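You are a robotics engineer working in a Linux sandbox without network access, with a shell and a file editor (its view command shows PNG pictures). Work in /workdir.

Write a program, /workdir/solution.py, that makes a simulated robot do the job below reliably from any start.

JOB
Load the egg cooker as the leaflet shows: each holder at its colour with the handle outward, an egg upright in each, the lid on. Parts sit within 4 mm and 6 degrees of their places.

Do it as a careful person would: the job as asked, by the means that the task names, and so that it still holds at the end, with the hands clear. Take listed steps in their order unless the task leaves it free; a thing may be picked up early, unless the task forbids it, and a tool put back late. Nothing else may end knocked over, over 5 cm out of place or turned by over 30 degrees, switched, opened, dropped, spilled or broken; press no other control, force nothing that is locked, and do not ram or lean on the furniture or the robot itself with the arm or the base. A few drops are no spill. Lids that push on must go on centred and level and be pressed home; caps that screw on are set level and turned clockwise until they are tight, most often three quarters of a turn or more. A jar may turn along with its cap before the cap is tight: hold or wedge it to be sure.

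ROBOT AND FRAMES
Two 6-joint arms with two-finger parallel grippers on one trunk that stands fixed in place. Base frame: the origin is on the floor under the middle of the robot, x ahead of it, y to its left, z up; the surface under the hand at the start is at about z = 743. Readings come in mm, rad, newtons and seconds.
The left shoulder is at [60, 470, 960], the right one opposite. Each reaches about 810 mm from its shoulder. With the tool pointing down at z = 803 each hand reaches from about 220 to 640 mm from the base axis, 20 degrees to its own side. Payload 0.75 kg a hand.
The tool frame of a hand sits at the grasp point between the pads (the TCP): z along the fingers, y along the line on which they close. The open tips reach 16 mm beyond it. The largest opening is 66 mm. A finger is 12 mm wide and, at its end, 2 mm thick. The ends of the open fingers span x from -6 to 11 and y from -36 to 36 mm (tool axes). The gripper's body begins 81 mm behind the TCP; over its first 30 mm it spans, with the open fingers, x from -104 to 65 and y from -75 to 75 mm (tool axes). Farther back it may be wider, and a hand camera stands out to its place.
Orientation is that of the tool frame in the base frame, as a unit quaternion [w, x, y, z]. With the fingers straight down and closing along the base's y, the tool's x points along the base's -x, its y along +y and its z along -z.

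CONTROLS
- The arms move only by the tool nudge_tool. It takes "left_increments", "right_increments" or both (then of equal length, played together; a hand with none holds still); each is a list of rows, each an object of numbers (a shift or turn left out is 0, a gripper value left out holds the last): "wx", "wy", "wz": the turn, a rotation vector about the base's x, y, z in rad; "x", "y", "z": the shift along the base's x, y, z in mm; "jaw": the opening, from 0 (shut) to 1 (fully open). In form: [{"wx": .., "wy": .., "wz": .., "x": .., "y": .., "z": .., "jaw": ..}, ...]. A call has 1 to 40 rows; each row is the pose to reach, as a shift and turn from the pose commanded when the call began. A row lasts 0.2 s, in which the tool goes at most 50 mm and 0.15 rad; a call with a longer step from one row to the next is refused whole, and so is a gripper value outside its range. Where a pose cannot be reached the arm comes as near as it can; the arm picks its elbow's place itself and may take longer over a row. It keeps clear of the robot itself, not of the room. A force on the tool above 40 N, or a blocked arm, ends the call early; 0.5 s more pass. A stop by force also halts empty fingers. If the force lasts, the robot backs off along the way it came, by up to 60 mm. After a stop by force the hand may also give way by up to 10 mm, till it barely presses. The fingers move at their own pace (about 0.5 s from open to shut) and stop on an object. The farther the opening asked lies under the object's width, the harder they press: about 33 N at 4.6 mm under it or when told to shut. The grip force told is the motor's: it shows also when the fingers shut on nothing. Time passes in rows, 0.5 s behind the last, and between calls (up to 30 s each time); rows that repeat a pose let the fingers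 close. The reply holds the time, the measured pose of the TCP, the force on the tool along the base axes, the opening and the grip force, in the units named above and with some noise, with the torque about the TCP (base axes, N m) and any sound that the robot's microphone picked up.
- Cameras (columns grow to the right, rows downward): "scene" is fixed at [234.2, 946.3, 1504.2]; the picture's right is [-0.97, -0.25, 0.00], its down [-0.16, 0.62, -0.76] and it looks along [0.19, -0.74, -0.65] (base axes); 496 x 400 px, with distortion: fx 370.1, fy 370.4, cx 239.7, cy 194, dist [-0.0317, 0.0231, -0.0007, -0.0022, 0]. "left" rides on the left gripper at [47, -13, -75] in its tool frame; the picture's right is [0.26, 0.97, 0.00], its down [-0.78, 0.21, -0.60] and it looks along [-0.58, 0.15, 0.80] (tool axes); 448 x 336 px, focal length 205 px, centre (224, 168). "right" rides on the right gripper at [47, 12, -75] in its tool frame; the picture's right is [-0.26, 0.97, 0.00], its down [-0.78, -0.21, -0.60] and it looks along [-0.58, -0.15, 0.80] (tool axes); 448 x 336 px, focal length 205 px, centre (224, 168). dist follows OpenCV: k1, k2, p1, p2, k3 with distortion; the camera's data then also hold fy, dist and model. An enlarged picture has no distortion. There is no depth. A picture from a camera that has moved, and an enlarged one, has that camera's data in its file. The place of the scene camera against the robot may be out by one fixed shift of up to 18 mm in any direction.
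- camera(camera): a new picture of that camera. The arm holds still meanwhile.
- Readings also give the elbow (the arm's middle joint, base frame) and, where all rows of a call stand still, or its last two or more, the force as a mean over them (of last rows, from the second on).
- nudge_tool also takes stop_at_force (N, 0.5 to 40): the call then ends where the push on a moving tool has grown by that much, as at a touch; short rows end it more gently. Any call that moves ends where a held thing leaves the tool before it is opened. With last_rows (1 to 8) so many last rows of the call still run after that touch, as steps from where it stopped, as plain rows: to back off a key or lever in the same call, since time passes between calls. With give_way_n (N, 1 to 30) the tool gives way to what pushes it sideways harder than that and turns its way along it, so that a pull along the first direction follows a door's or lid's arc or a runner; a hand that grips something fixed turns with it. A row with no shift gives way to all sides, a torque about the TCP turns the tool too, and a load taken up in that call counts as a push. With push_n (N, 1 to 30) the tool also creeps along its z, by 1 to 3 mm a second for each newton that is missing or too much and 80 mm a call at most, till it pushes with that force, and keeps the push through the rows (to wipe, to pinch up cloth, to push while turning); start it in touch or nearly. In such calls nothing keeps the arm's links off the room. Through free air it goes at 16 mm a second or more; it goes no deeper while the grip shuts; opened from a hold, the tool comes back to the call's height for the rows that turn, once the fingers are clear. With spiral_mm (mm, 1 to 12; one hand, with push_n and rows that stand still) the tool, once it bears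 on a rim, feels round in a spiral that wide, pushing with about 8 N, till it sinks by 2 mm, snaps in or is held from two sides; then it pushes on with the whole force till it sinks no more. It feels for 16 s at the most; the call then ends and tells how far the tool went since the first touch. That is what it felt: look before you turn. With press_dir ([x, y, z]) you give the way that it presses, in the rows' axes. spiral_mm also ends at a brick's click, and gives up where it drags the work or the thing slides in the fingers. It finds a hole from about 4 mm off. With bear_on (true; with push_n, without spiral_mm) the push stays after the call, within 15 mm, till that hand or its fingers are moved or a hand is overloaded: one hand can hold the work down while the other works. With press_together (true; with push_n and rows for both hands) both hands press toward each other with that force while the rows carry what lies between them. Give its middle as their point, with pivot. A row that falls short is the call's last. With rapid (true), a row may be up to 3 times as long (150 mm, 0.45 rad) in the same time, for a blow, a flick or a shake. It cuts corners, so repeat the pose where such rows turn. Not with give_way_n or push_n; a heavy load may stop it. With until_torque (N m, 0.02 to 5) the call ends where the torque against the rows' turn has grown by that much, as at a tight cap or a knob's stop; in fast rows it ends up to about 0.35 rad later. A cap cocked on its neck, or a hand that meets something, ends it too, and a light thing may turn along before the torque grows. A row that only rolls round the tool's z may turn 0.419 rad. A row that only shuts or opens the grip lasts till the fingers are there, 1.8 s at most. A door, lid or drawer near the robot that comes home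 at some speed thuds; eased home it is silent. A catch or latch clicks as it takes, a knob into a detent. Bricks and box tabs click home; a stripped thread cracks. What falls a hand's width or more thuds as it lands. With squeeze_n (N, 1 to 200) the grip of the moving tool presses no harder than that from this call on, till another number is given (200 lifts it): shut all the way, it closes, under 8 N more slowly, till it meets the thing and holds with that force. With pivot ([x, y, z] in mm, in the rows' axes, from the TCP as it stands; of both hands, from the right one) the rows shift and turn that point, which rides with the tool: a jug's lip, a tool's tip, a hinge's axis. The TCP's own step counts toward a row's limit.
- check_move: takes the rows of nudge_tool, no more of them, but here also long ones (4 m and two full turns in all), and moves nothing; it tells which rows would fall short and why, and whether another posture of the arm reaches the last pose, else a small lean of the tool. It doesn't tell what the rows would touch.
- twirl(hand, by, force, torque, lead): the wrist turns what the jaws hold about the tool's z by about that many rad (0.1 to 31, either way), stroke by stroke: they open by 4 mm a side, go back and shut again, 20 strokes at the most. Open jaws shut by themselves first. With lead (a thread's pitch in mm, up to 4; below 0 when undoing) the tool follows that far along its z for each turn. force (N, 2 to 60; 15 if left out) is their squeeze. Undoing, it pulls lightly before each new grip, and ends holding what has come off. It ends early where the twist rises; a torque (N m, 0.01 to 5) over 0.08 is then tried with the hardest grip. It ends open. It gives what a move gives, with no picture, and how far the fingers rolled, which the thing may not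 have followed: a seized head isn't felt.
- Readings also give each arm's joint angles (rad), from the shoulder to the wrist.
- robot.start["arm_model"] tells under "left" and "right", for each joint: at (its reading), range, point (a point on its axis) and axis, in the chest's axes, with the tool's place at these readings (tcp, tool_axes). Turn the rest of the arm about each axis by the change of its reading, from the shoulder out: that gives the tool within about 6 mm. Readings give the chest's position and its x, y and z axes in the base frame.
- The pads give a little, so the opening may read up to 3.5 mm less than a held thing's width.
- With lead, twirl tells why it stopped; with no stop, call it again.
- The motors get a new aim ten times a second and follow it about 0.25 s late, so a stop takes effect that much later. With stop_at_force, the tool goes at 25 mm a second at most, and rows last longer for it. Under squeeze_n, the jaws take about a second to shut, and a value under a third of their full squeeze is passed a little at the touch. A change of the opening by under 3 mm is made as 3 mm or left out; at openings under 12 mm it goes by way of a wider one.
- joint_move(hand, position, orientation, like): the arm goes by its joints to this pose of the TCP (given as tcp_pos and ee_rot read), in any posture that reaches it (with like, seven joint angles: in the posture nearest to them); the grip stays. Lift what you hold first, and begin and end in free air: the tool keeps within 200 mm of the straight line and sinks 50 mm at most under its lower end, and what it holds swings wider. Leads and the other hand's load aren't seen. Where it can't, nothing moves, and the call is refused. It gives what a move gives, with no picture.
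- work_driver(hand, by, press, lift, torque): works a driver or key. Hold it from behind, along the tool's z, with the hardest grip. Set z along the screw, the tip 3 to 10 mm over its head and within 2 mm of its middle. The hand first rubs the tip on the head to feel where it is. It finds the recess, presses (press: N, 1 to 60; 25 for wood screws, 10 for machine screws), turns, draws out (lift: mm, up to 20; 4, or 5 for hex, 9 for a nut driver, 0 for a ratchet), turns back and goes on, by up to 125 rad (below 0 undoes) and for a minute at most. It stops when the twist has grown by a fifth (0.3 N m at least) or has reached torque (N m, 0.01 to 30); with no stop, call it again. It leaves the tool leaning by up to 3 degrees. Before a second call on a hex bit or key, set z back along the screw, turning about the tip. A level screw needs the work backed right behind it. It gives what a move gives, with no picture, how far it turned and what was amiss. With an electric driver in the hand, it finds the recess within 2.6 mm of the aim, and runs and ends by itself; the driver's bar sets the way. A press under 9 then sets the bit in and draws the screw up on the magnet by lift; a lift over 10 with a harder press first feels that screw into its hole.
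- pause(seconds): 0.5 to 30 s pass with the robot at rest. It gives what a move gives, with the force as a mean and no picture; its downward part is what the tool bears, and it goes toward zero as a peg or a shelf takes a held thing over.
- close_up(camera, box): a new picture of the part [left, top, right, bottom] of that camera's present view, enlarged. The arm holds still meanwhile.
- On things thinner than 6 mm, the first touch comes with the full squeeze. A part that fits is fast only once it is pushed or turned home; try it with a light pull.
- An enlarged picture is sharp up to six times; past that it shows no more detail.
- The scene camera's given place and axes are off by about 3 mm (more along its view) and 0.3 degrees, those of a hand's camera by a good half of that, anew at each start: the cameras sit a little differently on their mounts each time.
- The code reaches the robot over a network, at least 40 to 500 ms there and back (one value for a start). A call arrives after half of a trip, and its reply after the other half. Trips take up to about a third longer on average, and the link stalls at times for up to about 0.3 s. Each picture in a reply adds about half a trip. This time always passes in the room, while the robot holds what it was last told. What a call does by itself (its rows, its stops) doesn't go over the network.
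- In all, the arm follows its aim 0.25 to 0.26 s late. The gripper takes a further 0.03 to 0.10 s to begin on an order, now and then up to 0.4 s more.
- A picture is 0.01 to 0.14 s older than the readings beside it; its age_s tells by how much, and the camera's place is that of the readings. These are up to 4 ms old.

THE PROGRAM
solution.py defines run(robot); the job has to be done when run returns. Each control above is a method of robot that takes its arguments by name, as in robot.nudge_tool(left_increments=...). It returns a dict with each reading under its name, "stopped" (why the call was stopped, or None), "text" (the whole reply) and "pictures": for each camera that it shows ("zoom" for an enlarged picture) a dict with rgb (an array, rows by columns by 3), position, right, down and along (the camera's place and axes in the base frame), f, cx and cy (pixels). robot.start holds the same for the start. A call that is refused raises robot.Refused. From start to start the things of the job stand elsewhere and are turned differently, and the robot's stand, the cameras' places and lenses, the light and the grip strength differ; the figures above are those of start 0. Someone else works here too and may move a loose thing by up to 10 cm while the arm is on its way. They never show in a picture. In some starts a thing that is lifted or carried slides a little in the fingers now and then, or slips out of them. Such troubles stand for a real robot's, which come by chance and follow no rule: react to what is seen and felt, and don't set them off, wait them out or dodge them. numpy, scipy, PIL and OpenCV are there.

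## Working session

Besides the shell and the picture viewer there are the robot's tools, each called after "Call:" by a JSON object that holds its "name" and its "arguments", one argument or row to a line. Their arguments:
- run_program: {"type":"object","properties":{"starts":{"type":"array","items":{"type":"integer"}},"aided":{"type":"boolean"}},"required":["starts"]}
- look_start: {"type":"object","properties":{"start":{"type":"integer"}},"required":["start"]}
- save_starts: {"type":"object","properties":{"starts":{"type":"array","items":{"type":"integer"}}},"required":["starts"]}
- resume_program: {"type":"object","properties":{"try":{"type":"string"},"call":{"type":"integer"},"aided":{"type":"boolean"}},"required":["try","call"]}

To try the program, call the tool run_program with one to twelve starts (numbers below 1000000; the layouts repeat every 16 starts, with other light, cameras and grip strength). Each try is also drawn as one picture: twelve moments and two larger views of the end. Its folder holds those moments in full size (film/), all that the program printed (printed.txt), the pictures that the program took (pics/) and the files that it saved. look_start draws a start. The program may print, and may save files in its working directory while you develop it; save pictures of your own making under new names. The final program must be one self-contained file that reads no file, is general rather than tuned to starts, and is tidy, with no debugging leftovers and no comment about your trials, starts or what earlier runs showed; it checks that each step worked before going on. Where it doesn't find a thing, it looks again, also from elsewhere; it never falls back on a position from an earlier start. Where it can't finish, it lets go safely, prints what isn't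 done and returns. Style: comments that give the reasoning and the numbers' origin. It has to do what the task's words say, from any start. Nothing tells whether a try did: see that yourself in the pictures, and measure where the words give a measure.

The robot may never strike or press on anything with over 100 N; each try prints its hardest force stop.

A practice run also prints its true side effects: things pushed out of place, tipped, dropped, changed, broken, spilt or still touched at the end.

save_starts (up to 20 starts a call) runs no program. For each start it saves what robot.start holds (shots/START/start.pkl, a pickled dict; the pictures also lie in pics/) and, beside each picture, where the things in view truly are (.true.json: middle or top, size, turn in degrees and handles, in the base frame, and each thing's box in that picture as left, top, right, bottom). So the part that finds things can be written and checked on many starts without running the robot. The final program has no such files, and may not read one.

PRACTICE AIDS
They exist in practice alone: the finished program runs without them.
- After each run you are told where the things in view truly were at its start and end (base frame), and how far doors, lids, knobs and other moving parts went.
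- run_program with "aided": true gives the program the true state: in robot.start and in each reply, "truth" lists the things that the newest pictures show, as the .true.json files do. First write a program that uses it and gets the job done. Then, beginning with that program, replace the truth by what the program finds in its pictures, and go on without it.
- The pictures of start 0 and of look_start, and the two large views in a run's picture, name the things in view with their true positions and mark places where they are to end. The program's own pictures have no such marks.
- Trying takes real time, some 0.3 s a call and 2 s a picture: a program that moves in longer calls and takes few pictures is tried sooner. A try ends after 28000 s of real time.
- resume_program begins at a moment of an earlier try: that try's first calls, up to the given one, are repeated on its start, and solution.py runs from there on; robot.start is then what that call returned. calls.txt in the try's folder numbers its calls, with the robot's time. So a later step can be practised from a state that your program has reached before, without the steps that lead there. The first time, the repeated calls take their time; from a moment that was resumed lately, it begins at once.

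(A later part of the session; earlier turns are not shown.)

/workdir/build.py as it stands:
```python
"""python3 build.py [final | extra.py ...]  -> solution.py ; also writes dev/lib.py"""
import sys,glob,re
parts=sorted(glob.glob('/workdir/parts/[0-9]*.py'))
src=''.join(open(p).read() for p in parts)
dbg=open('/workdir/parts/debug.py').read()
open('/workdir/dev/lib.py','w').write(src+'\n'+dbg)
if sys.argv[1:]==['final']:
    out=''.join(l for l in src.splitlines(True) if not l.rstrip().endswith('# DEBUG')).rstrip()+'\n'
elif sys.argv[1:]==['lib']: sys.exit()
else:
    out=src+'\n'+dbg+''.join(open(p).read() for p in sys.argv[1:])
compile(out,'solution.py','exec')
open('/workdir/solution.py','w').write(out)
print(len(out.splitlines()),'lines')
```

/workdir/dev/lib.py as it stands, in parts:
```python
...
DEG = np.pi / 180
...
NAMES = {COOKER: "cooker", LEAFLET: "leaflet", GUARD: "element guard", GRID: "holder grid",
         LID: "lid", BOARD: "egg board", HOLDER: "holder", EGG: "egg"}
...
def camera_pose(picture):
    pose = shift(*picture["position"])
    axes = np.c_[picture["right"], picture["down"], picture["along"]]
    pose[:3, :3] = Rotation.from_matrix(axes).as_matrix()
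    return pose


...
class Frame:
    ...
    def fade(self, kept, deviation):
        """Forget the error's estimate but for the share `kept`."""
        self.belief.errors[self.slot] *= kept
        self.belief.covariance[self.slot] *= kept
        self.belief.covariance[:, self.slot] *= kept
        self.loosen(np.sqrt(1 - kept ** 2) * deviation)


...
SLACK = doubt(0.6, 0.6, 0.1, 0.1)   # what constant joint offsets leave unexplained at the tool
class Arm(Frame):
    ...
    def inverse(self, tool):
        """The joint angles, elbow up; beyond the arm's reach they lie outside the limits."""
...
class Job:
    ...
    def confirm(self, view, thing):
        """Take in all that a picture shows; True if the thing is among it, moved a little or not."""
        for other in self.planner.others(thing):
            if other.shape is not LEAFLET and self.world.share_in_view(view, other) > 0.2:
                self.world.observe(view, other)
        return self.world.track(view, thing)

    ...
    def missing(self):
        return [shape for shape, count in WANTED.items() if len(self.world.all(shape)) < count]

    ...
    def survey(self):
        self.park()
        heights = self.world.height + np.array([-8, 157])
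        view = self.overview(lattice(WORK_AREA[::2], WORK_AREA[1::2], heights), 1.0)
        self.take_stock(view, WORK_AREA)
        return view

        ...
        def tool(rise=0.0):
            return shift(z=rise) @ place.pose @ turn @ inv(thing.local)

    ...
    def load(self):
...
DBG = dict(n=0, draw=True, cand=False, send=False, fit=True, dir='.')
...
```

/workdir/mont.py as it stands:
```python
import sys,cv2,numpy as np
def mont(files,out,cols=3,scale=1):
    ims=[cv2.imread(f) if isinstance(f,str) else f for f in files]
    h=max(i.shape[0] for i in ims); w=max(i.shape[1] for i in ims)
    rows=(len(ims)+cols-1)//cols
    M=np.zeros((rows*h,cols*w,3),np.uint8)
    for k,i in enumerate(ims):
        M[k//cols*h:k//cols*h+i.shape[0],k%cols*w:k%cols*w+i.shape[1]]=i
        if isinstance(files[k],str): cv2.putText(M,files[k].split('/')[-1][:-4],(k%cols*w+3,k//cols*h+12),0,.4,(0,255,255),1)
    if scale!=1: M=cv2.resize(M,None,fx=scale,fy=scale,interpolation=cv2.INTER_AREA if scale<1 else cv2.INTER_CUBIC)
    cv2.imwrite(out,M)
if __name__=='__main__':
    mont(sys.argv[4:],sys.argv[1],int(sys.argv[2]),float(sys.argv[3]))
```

View /workdir/v/a.png

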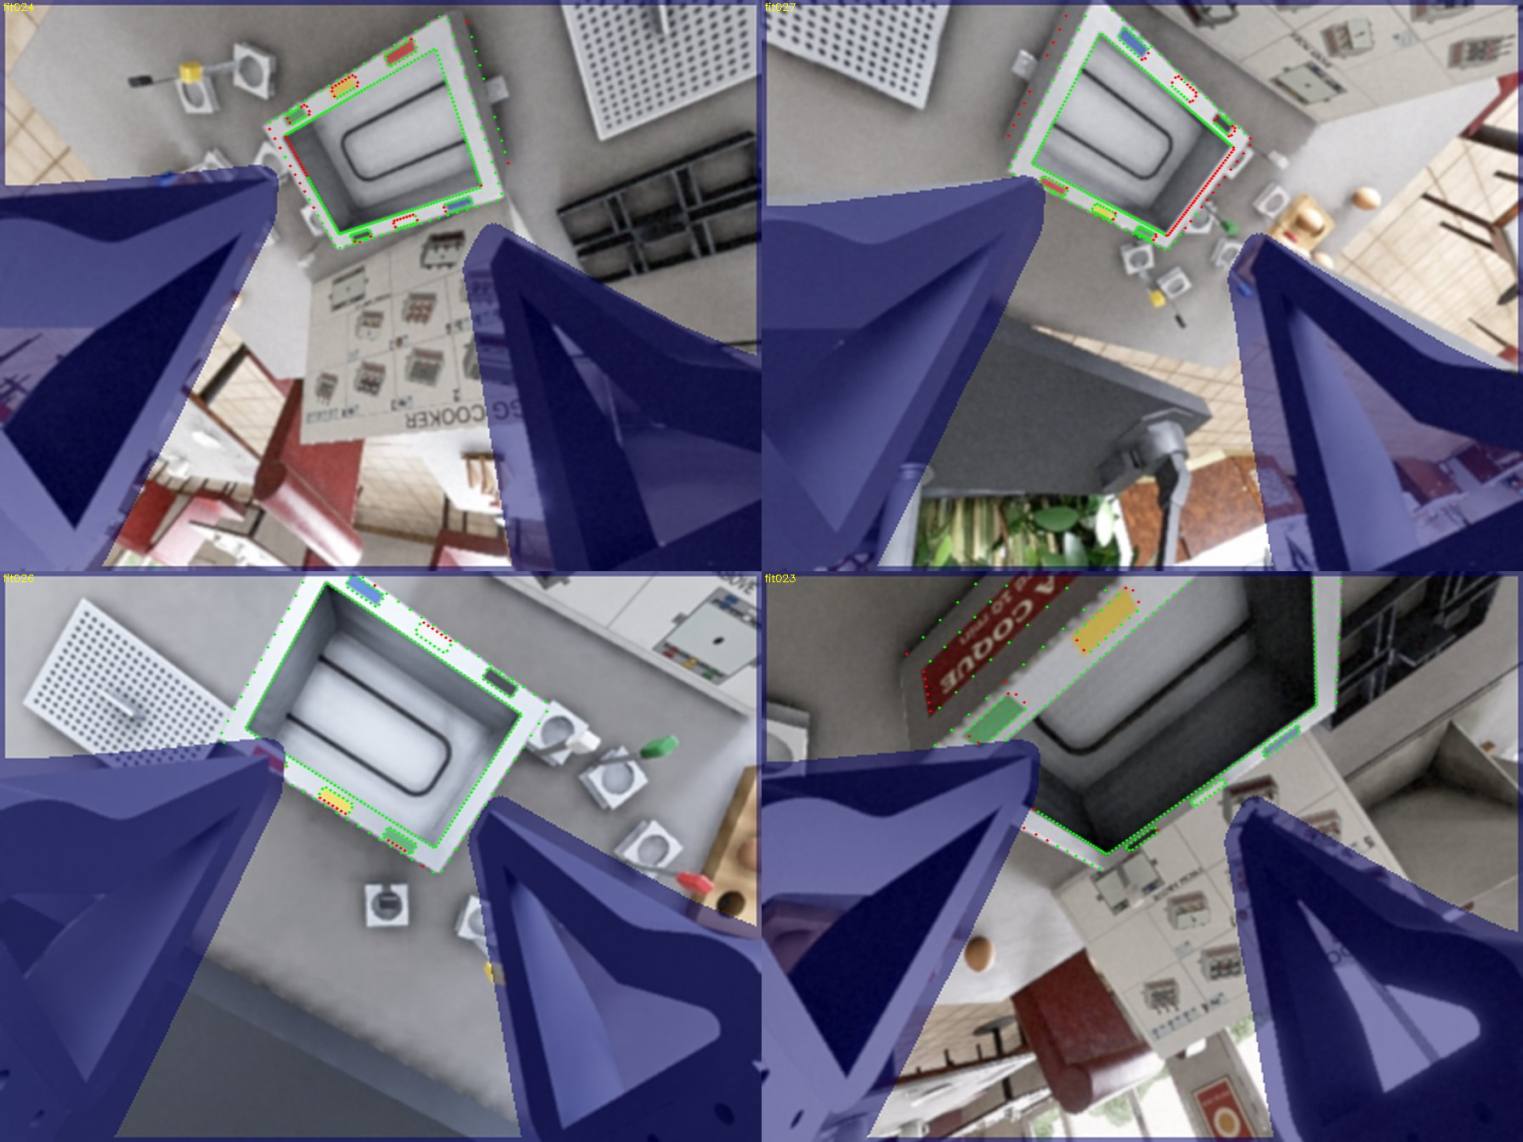

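```bash
cd /workdir/dev && export OMP_NUM_THREADS=1 && python3 ../build.py lib && ls ../runs/022_start4/pics | head -8; cat ../runs/022_start4/pics/023_zoom.json; echo; sed -n 22,50p ../runs/022_start4/calls.txt | tr '\n' ';'; cat > replay.py <<'E'
import sys,json,glob,os
sys.path.insert(0,'/workdir/dev')
from lib import *
def pic(f):
    d=json.load(open(f[:-4]+'.json'));d['rgb']=cv2.imread(f)[:,:,::-1].copy();return d
class Fake:
    def __init__(s,run):
        n=int(run.split('start')[1])
        s.start=pickle.load(open(f'/workdir/shots/{n}/start.pkl','rb')) if os.path.exists(f'/workdir/shots/{n}') else pickle.load(open(f'{run}/start.pkl','rb'))
        s.files=[f for f in sorted(glob.glob(run+'/pics/*.png'),key=lambda f:int(os.path.basename(f).split('_')[0])) if not os.path.basename(f).startswith('000')]
        s.zooms=[f for f in s.files if 'zoom' in f];s.next=None
    def close_up(s,**k): return dict(pictures=dict(zoom=pic(s.zooms.pop(0))))
    def camera(s,camera): return dict(pictures={camera:s.next})
def begin(run):
    robot=Fake(run);job=Job(robot)
    for a in job.arms: a.reading=a.parked.copy()
    return robot,job
def look(job,f,opening=66):
    arm=job.arms['right' in os.path.basename(f)];p=pic(f);arm.robot.next=p
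    before=arm.reading;arm.reading=arm.inverse(camera_pose(p)@inv(arm.camera.base));arm.opening=opening
    arm.tool.fade(0.98*np.exp(-norm(arm.reading-before)),SLACK)
    return arm,arm.look()
if __name__=='__main__':
    DBG.update(draw=False,screen=True,fit=False)
    import lib; lib.debug_say=lambda *a:0
    for run in [a for a in sys.argv[1:] if a[0]!='-']:
        DBG.update(fit=False)
        robot,job=begin(run);job.survey()
        DBG.update(fit='-q' not in sys.argv,all='-a' in sys.argv)
        for f in [f for f in robot.files if 'zoom' not in f][:10]:
            if '-l' in sys.argv: DBG['fit']='left' in f
            arm,v=look(job,f);job.confirm(v,job.cooker)
        T=json.load(open(f"/workdir/shots/{run.split('start')[1]}/pics/000_scene.true.json"))['things']
        E=np.array([min((x.middle-t['centre'] for x in job.world.things),key=norm) for t in T]);E=E[norm(E,axis=1)<25]
        print(run,[NAMES[s] for s in job.missing()],'offset',E.mean(0),'scatter',E.std(0),*[np.r_[a.belief.errors[a.slot]/DEG,a.belief.errors[a.camera.slot][:3]] for a in job.arms])
E
python3 replay.py ../runs/022_start4 -a -l | cut -c1-130 | head -20
```

```text
000_left.json
000_left.png
000_right.json
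000_right.png
000_scene.json
000_scene.png
009_zoom.json
009_zoom.png
{"position": [135.7, -1230.4, 2123.8], "right": [0.9456, -0.3252, 0.0], "down": [-0.2298, -0.668, -0.7078], "along": [0.2302, 0.6693, -0.7064], "f": 2520.0, "cx": -175.6, "cy": -272.2, "age_s": 0.024}
22 24.2 s close_up;23 24.6 s close_up;24 25.0 s close_up;25 58.6 s nudge_tool;26 62.2 s nudge_tool;27 62.4 s camera;28 66.9 s nudge_tool;29 70.7 s nudge_tool;30 70.9 s camera;31 76.6 s nudge_tool;32 82.0 s nudge_tool;33 82.2 s camera;34 86.1 s nudge_tool;35 86.3 s camera;36 92.7 s nudge_tool;37 98.4 s nudge_tool;38 98.6 s camera;39 104.2 s nudge_tool;40 109.3 s nudge_tool;41 114.6 s nudge_tool;42 114.9 s camera;43 120.5 s nudge_tool;44 125.5 s nudge_tool;45 125.7 s camera;46 130.8 s nudge_tool;47 135.4 s nudge_tool;48 139.9 s nudge_tool;49 140.2 s camera;50 145.8 s nudge_tool;   fit#61 left element guard: q=0.98 hits=165 step=[ 4.1 -5.   2.8] [-1.  -0.2 -1.9] s=2
   fit#62 left holder grid: q=0.77 hits=290 step=[ 0.7 -0.5 -5.4] [ 0.6 -0.2  0.1] s=7
   fit#63 left egg: q=0.67 hits=20 step=[1. 1. 3.] [-0.2  0.   0.1] s=1
   fit#64 left green holder: q=0.53 hits=31 step=[-0.2 -0.8  1.8] [-0.1  0.  -0. ] s=2
   fit#65 left white holder: q=0.62 hits=53 step=[ 0.1 -0.3  2.3] [-0.1 -0.   0. ] s=3
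   fit#66 left yellow holder: q=0.82 hits=126 step=[ 2.  -0.3  1.1] [-0.   0.2 -0.2] s=7
   fit#67 left blue holder: q=0.78 hits=47 step=[0.8 0.3 1.5] [-0.   0.1 -0. ] s=2
   fit#68 left black holder: q=0.82 hits=92 step=[0.5 0.9 1.8] [-0.1  0.1 -0. ] s=5
   fit#69 left cooker: q=0.90 hits=324 step=[-0.2 -0.2 -0.4] [ 0.3 -0.3 -0.1] s=6
   fit#70 left holder grid: q=0.77 hits=233 step=[-16.    3.4  -6.6] [ 0.6  0.8 -1. ] s=12
   fit#71 left green holder: q=0.88 hits=121 step=[-2.9 -5.   1.8] [ 0.1 -0.  -0.4] s=12
   fit#72 left white holder: q=0.92 hits=73 step=[-0.8 -0.2  1.8] [ 0.  -0.2  0.1] s=4
   fit#73 left blue holder: q=0.87 hits=45 step=[-0.1  0.3  1.2] [ 0.   0.  -0.1] s=3
   fit#74 left red holder: q=0.91 hits=81 step=[0.6 0.6 2.2] [-0.1  0.2 -0.2] s=5
   fit#75 left cooker: q=0.89 hits=291 step=[-1.   0.1  0.2] [-0.2 -0.2 -0.1] s=5
   fit#76 left element guard: q=0.98 hits=357 step=[ 4.6 -0.3  4.9] [ 0.2 -0.4 -0.1] s=14
   fit#77 left holder grid: q=0.77 hits=228 step=[-0.3 -0.3 -0.8] [ 0.   0.1 -0. ] s=1
   fit#78 left lid: q=0.96 hits=50 step=[-0.1 -1.  -0.8] [-0. -0.  0.] s=5
   fit#79 left white holder: q=0.87 hits=33 step=[-0.4  0.2 -0.3] [-0.  0.  0.] s=1
   fit#80 left yellow holder: q=0.96 hits=80 step=[ 1.  -0.5 -0.2] [-0.1  0.1 -0. ] s=3
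```

```bash
cd /workdir && cat > solution.py <<'E'
def run(robot):
    for r in [robot.start, robot.pause(seconds=0.5), robot.pause(seconds=0.5)]:
        print(r['time'], r['left_joint angles'], r['left_tcp_pos'])
E
```

```text
(no output)
```

Call:
{"name": "resume_program", "arguments": {
  "try": "022_start4",
  "call": 41
}}

```text
start 4: the program ran to its end; ended at 117 s after 2 calls; force stops 0; side effects: none; picture: runs/023_start4/film.png
truly, at the start (base frame, mm): element guard middle [458.0, 383.0, 760.0], turned 16.0 degrees; holder grid middle [691.0, 413.0, 769.0], turned -70.0 degrees; red egg holder middle [629.0, -208.0, 800.0], turned 98.0 degrees; brown egg middle [534.0, -316.0, 777.0], turned -82.0 degrees; yellow egg holder middle [391.0, -81.0, 800.0], turned 145.0 degrees; brown egg middle [643.0, -453.0, 771.0], turned 69.0 degrees; green egg holder middle [521.0, -107.0, 800.0], turned -54.0 degrees; brown egg middle [599.0, -306.0, 777.0], turned -82.0 degrees; blue egg holder middle [506.0, -233.0, 800.0], turned 120.0 degrees; brown egg middle [609.0, -372.0, 777.0], turned -82.0 degrees; white egg holder middle [626.0, -65.0, 800.0], turned -84.0 degrees; brown egg middle [665.0, -297.0, 777.0], turned -82.0 degrees; black egg holder middle [389.0, -190.0, 800.0], turned 78.0 degrees; brown egg middle [783.0, -377.0, 771.0], turned -17.0 degrees; cooker lid middle [454.0, 615.0, 759.0], turned 30.0 degrees; egg board middle [604.0, -339.0, 753.0], turned -82.0 degrees
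truly, at the end (base frame, mm): element guard middle [458.0, 383.0, 760.0], turned 16.0 degrees; holder grid middle [691.0, 413.0, 769.0], turned -70.0 degrees; red egg holder middle [629.0, -208.0, 800.0], turned 98.0 degrees; brown egg middle [534.0, -316.0, 777.0], turned -82.0 degrees; yellow egg holder middle [391.0, -81.0, 800.0], turned 145.0 degrees; brown egg middle [643.0, -453.0, 771.0], turned 69.0 degrees; green egg holder middle [521.0, -107.0, 800.0], turned -54.0 degrees; brown egg middle [599.0, -306.0, 777.0], turned -82.0 degrees; blue egg holder middle [506.0, -233.0, 800.0], turned 120.0 degrees; brown egg middle [609.0, -372.0, 777.0], turned -82.0 degrees; white egg holder middle [626.0, -65.0, 800.0], turned -84.0 degrees; brown egg middle [665.0, -297.0, 777.0], turned -82.0 degrees; black egg holder middle [389.0, -190.0, 800.0], turned 78.0 degrees; brown egg middle [783.0, -377.0, 771.0], turned -17.0 degrees; cooker lid middle [454.0, 615.0, 759.0], turned 30.0 degrees
114.6 [0.393, 0.461, 0.0, 0.55, 0.365, 2.012, -0.009] [458.6, 235.1, 1173.8]
115.8 [0.393, 0.461, 0.0, 0.55, 0.365, 2.012, -0.009] [458.6, 235.1, 1173.8]
117.1 [0.393, 0.461, 0.0, 0.55, 0.365, 2.012, -0.009] [458.6, 235.1, 1173.8]
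```

```bash
cd /workdir && grep "search\|found white\|white holder: " runs/022_start0/log.txt | cut -c1-130 | head; for s in 4 6 8; do echo == $s; grep -B9 "TROUBLE the .* does not go" runs/022_start$s/log.txt | cut -c1-140; done; grep "left True" runs/022_start6/log.txt | cut -c1-170; sed -n '/TROUBLE/,$p' runs/022_start6/log.txt | grep -v "scene\|hover\|down\|press" | cut -c1-170 | tail -14
```

```text
[143] search [ 510.  -120.   761.7] right ['holder']
[160] search [270.  720.  761.7] left ['holder']
[170] search [430.  760.  761.7] left ['holder']
[173] search [ 830.  -120.   761.7] right ['holder']
[185] search [830.  760.  761.7] left ['holder']
   fit#37 left white holder: q=0.63 hits=79 step=[-0.2 -0.3  0.9] [0.1 0.  0. ] s=0
[200] found white holder [667.1 806.4 798.8] 0
   fit#68 left white holder: q=0.31 hits=19 step=[-0.2 -1.6 -2.5] [ 0.  -0.   0.1] s=10
   fit#69 left white holder: q=0.38 hits=20 step=[  0.9 -17.2  -0.7] [0.  0.  0.6] s=9
   fit#85 scene white holder: q=0.58 hits=88 step=[-5.8 -5.8  3.3] [-5.8  0.1  0.4] s=1
== 4
[600] press 2.5 [ 0.2  2.9  6.3  0.6 -0.4  0.1] [1.3, 2.7, 12.0]
[601] down 8.0 [-0.  -0.2  7.   0.  -0.1 -0. ] [-4.6, -8.0, -1.1]
   fit#84 right blue holder: q=0.71 hits=61 step=[ 1.1 -0.1  0.1] [-0.  -0.4  0.1] s=1
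[601] in hand True 11.1 [ 3.4 -0.1 -3.1 -0.  -3.1  0.5] 
[602] hover [ 0.2  0.1  7.2 -0.  -0.4  0. ]
[603] hover [-0.  -0.1  6.1  0.1  0.   0. ]
[604] down 0 [-0.3  1.9  5.4  0.6 -0.1  0. ] [1.5, 5.2, 12.2]
[606] press 2.5 [-0.3  3.1  5.7  0.7 -0.3  0.2] [2.1, 4.3, 9.7]
[607] down 8.0 [-0.2 -0.7  6.6 -0.3 -0.2  0.2] [-2.6, -5.4, -1.4]
[607] TROUBLE the blue holder does not go down into its place
== 6
[295] in hand True 11.2 [-0.8 -2.1 -8.3 -1.4  3.   9.7] 
[297] down 30.0 [-2.  -2.3 23.7 -1.5  0.4  0.5] [-4.1, 1.7, 4.1]
   fit#57 left black holder: q=0.56 hits=28 step=[-3.3  1.  -0.1] [ 0.3  1.8 -0.2] s=6
[297] in hand True 11.2 [-4.2 -1.7 -8.4 -1.2  4.9  9.4] 
[298] hover [ 0.8  0.2 27.  -0.   0.2  0.1]
[299] down 10.0 [ 1.9  0.7 22.4  0.5 -0.7  0.1] [-7.6, 2.9, 3.4]
   fit#58 left black holder: q=0.63 hits=31 step=[-0.1 -0.3 -0.1] [-0.1  0.3 -0.1] s=0
[299] in hand True 11.2 [-4.3 -1.9 -8.4 -1.3  5.1  9.3] 
[301] down 30.0 [ 0.1 -0.1 29.1  0.2  0.2 -0.3] [-10.4, 4.9, -0.6]
[301] TROUBLE the black holder does not go down into its place
== 8
[1438] down 14 [-1.  -0.7 15.2  0.2  0.1  0. ] [-1.5, 0.0, -2.5]
   fit#233 left egg: q=0.78 hits=18 step=[ 0.2  0.2 -0.3] [ 0.2 -0.   0. ] s=0
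   fit#234 left egg: q=0.95 hits=20 step=[-3.5 -0.9  1.4] [0.9 3.3 0.4] s=1
[1438] in hand True 42.2 [-2.4 -0.8  3.4  2.8  3.2  0.3] 
[1441] hover [-0.5 -0.7 12.7  0.1 -0.   0. ]
[1457] hover [-1.8 -3.3 12.7 -0.9  0.6 -0. ]
[1459] down 0 [-2.6 -3.  12.6 -0.8  0.8 -0. ] [-6.6, 3.5, 18.4]
[1461] press 2.5 [-3.8 -3.3 11.6 -0.7  1.1 -0. ] [-5.1, 4.4, 20.3]
[1462] down 14 [ 0.4  2.1 12.5  0.7 -0.1  0. ] [-0.6, -0.6, -1.6]
[1462] TROUBLE the egg does not go down into its place
[186] left True [-0.1 -0.1  0.5  0.2 -0.1 -0.1] est [517.5 132.6 779.4] tilt 0.2 truth [([516.0, 128.0, 778.0], 0, 95.0)]
[237] left True [ 0.3  0.  -0.9  0.2 -0.2 -0.1] est [517.4 132.3 799. ] tilt 0.3 truth [([517.0, 128.0, 800.0], 0, 95.0)]
[327] left True [ 0.6 -0.2  0.7 -0.1  2.2 -1.1] est [275.7 -25.2 790. ] tilt 2.2 truth [([273.0, -27.0, 788.0], 0, -10.0)]
   fit#61 left black holder: q=0.75 hits=54 step=[-1.4  0.3 -0.8] [ 0.2  2.2 -1.1] s=2
[327] left True [ 0.6 -0.2  0.7 -0.1  2.2 -1.1] est [275.7 -25.2 790. ] tilt 2.2 truth [([273.0, -27.0, 788.0], 0, -10.0)]
[336] plan black holder take [0. 0.] leave [0.5 inf] -> left 1.0 goal tilt 39 w 12.0 up in tool [-36.1   0.  -44.5]
   fit#78 left black holder: q=0.85 hits=56 step=[ 0.2 -0.1 -0.3] [-0.1 -0.1 -0.1] s=0
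   fit#79 left black holder: q=0.86 hits=67 step=[ 0.2 -0.2 -0.5] [-0.  -0.1 -0.1] s=1
   fit#80 left black holder: q=0.82 hits=64 step=[-0.   0.  -0.3] [-0.1 -0.1 -0.1] s=1
[354] at grasp [ 0.4 -0.4  0.  -0.  -0.1  0.1]
[356] closed 11.2 [ 0.9  0.8  0.  -0.3  0.1 -0. ] 
   fit#81 left black holder: q=0.90 hits=46 step=[ 1.  -0.5 -1.1] [ 0.  -0.5  0. ] s=2
[360] in hand True 11.2 [ 1.5 -0.7  0.1 -0.3 -0.6 -0.2] 
[360] put costs 0.0
   fit#82 left black holder: q=0.55 hits=28 step=[ 0.9 -0.4 -1.2] [-0.1 -0.2  0.1] s=2
   fit#83 left black holder: q=0.82 hits=45 step=[ 4.7  0.6 -5.2] [ 0.7 -3.4  1.1] s=2
[367] in hand True 11.2 [ 6.2 -0.2 -4.9  0.4 -4.   0.8] 
```

```bash
cd /workdir && sed -n '/saved 2/,/TROUBLE/p' runs/022_start6/log.txt | cut -c1-130 | head -22; echo; sed -n '/saved 13/,/TROUBLE/p' runs/022_start8/log.txt | sed -n '/-> left/,$p' | cut -c1-150 | head -24; python3 mont.py v/a.png 3 0.55 runs/022_start6/fit0{81,82,83}.jpg runs/022_start8/fit2{29,34}.jpg runs/022_start0/fit037.jpg
```

```text
saved 2 t = 237.3
[237] plan black holder take [0.4 0. ] leave [0.5 inf] -> left 1.0 goal tilt 39 w 12.0 up in tool [-36.1   0.  -44.5]
   fit#44 left black holder: q=0.76 hits=47 step=[ 0.7 -0.3 -0.8] [ 0.1 -0.   0.1] s=2
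   fit#45 left black holder: q=0.82 hits=66 step=[ 0.5 -0.2 -0.7] [ 0. -0.  0.] s=1
   fit#46 left black holder: q=0.85 hits=66 step=[ 0.4 -0.2 -0.9] [-0. -0.  0.] s=2
[252] at grasp [ 1.1  0.   0.6  0.1  0.2 -0.1]
[255] closed 11.2 [ 1.3 -0.4  0.6  0.2  0.2 -0.1] 
   fit#47 left black holder: q=0.66 hits=29 step=[-7.1 -0.2 -1.8] [-0.3  3.4 -0.5] s=8
[258] in hand True 11.2 [-6.1  0.1 -0.2 -0.   3.2 -0.4] 
[258] put costs 0.0
   fit#48 left black holder: q=0.72 hits=31 step=[-2.5  0.9 -0.9] [0.2 1.  0.1] s=8
[261] in hand True 11.2 [-8.7  0.7 -0.9  0.3  4.3 -0.4] 
   fit#49 left black holder: q=0.68 hits=28 step=[-1.7  0.5  0.7] [0.1 0.6 0.1] s=3
[264] in hand True 11.2 [-10.    1.1  -0.5   0.5   4.9  -0.2] 
[276] hover [ 0.3  1.4 30.8  0.2 -0.2  0.1]
[278] down 10.0 [ 0.9  7.1 29.2  0.6 -1.6  0.7] [3.0, 1.7, 13.9]
   fit#50 left black holder: q=0.30 hits=12 step=[-1.3 -0.1 -0.5] [0.  0.7 0.1] s=1
   fit#51 left black holder: q=0.57 hits=24 step=[ 0.6  3.4 -3.1] [2.7 1.3 5.7] s=2
[278] in hand True 11.5 [-9.7  4.5 -3.6  3.4  6.2  5.4] 
[280] down 30.0 [ 1.2 -1.8 28.9  0.1  0.2 -0.4] [-9.2, 4.5, 0.3]
   fit#52 left black holder: q=0.59 hits=26 step=[-1.4 -0.1  0.5] [-0.2  0.2 -1. ] s=1
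[280] in hand True 11.2 [-11.    4.3  -3.    3.1   6.4   4.4] 

[1320] plan egg take [0. 0.] leave [6.7 inf] -> left 8.0 goal tilt 15 w 43.0 up in tool [  5.8  13.9 -55.3]
   fit#217 left egg: q=1.00 hits=64 step=[-0.8  0.6 -0.6] [-0.1 -0.1 -0. ] s=2
   fit#218 left egg: q=1.00 hits=64 step=[-0.  -0.  -0.2] [-0.2 -0.4  0. ] s=0
   fit#219 left egg: q=1.00 hits=64 step=[ 0.5  0.1 -0.1] [ 0.6  0.3 -0. ] s=2
[1357] at grasp [ 0.3 -0.2  0.4  0.1  0.1 -0.1]
[1361] closed 42.2 [ 0.4 -0.6  2.5  0.2  0.2 -0.1] est [319.4  -0.2 769.1] tilt 0.1 truth [([320.0, -1.0, 765.0], 2, -51.0)]
   fit#220 left egg: q=1.00 hits=41 step=[ 0.2  0.2 -0.2] [ 1.   0.1 -0. ] s=1
[1365] in hand True 42.2 [ 1.  -0.3  2.2  1.1 -0.2 -0.2] 
[1365] put costs 8.578818817671872
   fit#221 left egg: q=0.95 hits=39 step=[ 0.1  0.2 -0.2] [ 0.6  0.  -0. ] s=0
   fit#222 scene egg: q=0.00 hits=0 step=[ 0. -0.  0.] [0. 0. 0.] s=0
   fit#223 scene egg: q=0.00 hits=0 step=[ 0. -0.  0.] [0. 0. 0.] s=0
[1369] in hand True 42.2 [ 1.  -0.1  2.1  1.7 -0.1 -0.3] est [483.3 275.1 945.5] tilt 0.6 truth [([483.0, 276.0, 941.0], 0, -112.0)]
   fit#224 left egg: q=0.95 hits=20 step=[ 0.1  0.1 -0.1] [0.2 0.  0. ] s=0
[1373] in hand True 42.2 [ 1.1  0.   2.1  1.9 -0.1 -0.2] 
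[1376] hover [ 0.9 -0.2 11.2  0.2 -0.1 -0. ]
[1392] hover [-1.  -1.3 10.1 -0.5  0.3 -0. ]
[1393] down 0 [-3.1 -2.2 10.7 -0.6  0.8 -0. ] [-1.0, 2.1, 14.5]
[1394] press 2.5 [-3.4 -2.9 10.5 -0.7  1.1 -0. ] [-1.6, 1.5, 17.0]
[1395] down 14 [ 0.   0.7 12.9  0.4  0.1  0. ] [0.2, 0.9, -3.5]
   fit#225 left egg: q=0.77 hits=17 step=[ 0.   0.1 -0.2] [0.2 0.1 0. ] s=0
   fit#226 left egg: q=0.86 hits=18 step=[-2.6 -0.5  0.8] [1.  2.7 0. ] s=0
   fit#227 scene egg: q=0.00 hits=0 step=[ 0. -0. -0.] [ 0.  0. -0.] s=0
   fit#228 scene egg: q=0.00 hits=0 step=[ 0. -0. -0.] [ 0.  0. -0.] s=0
```

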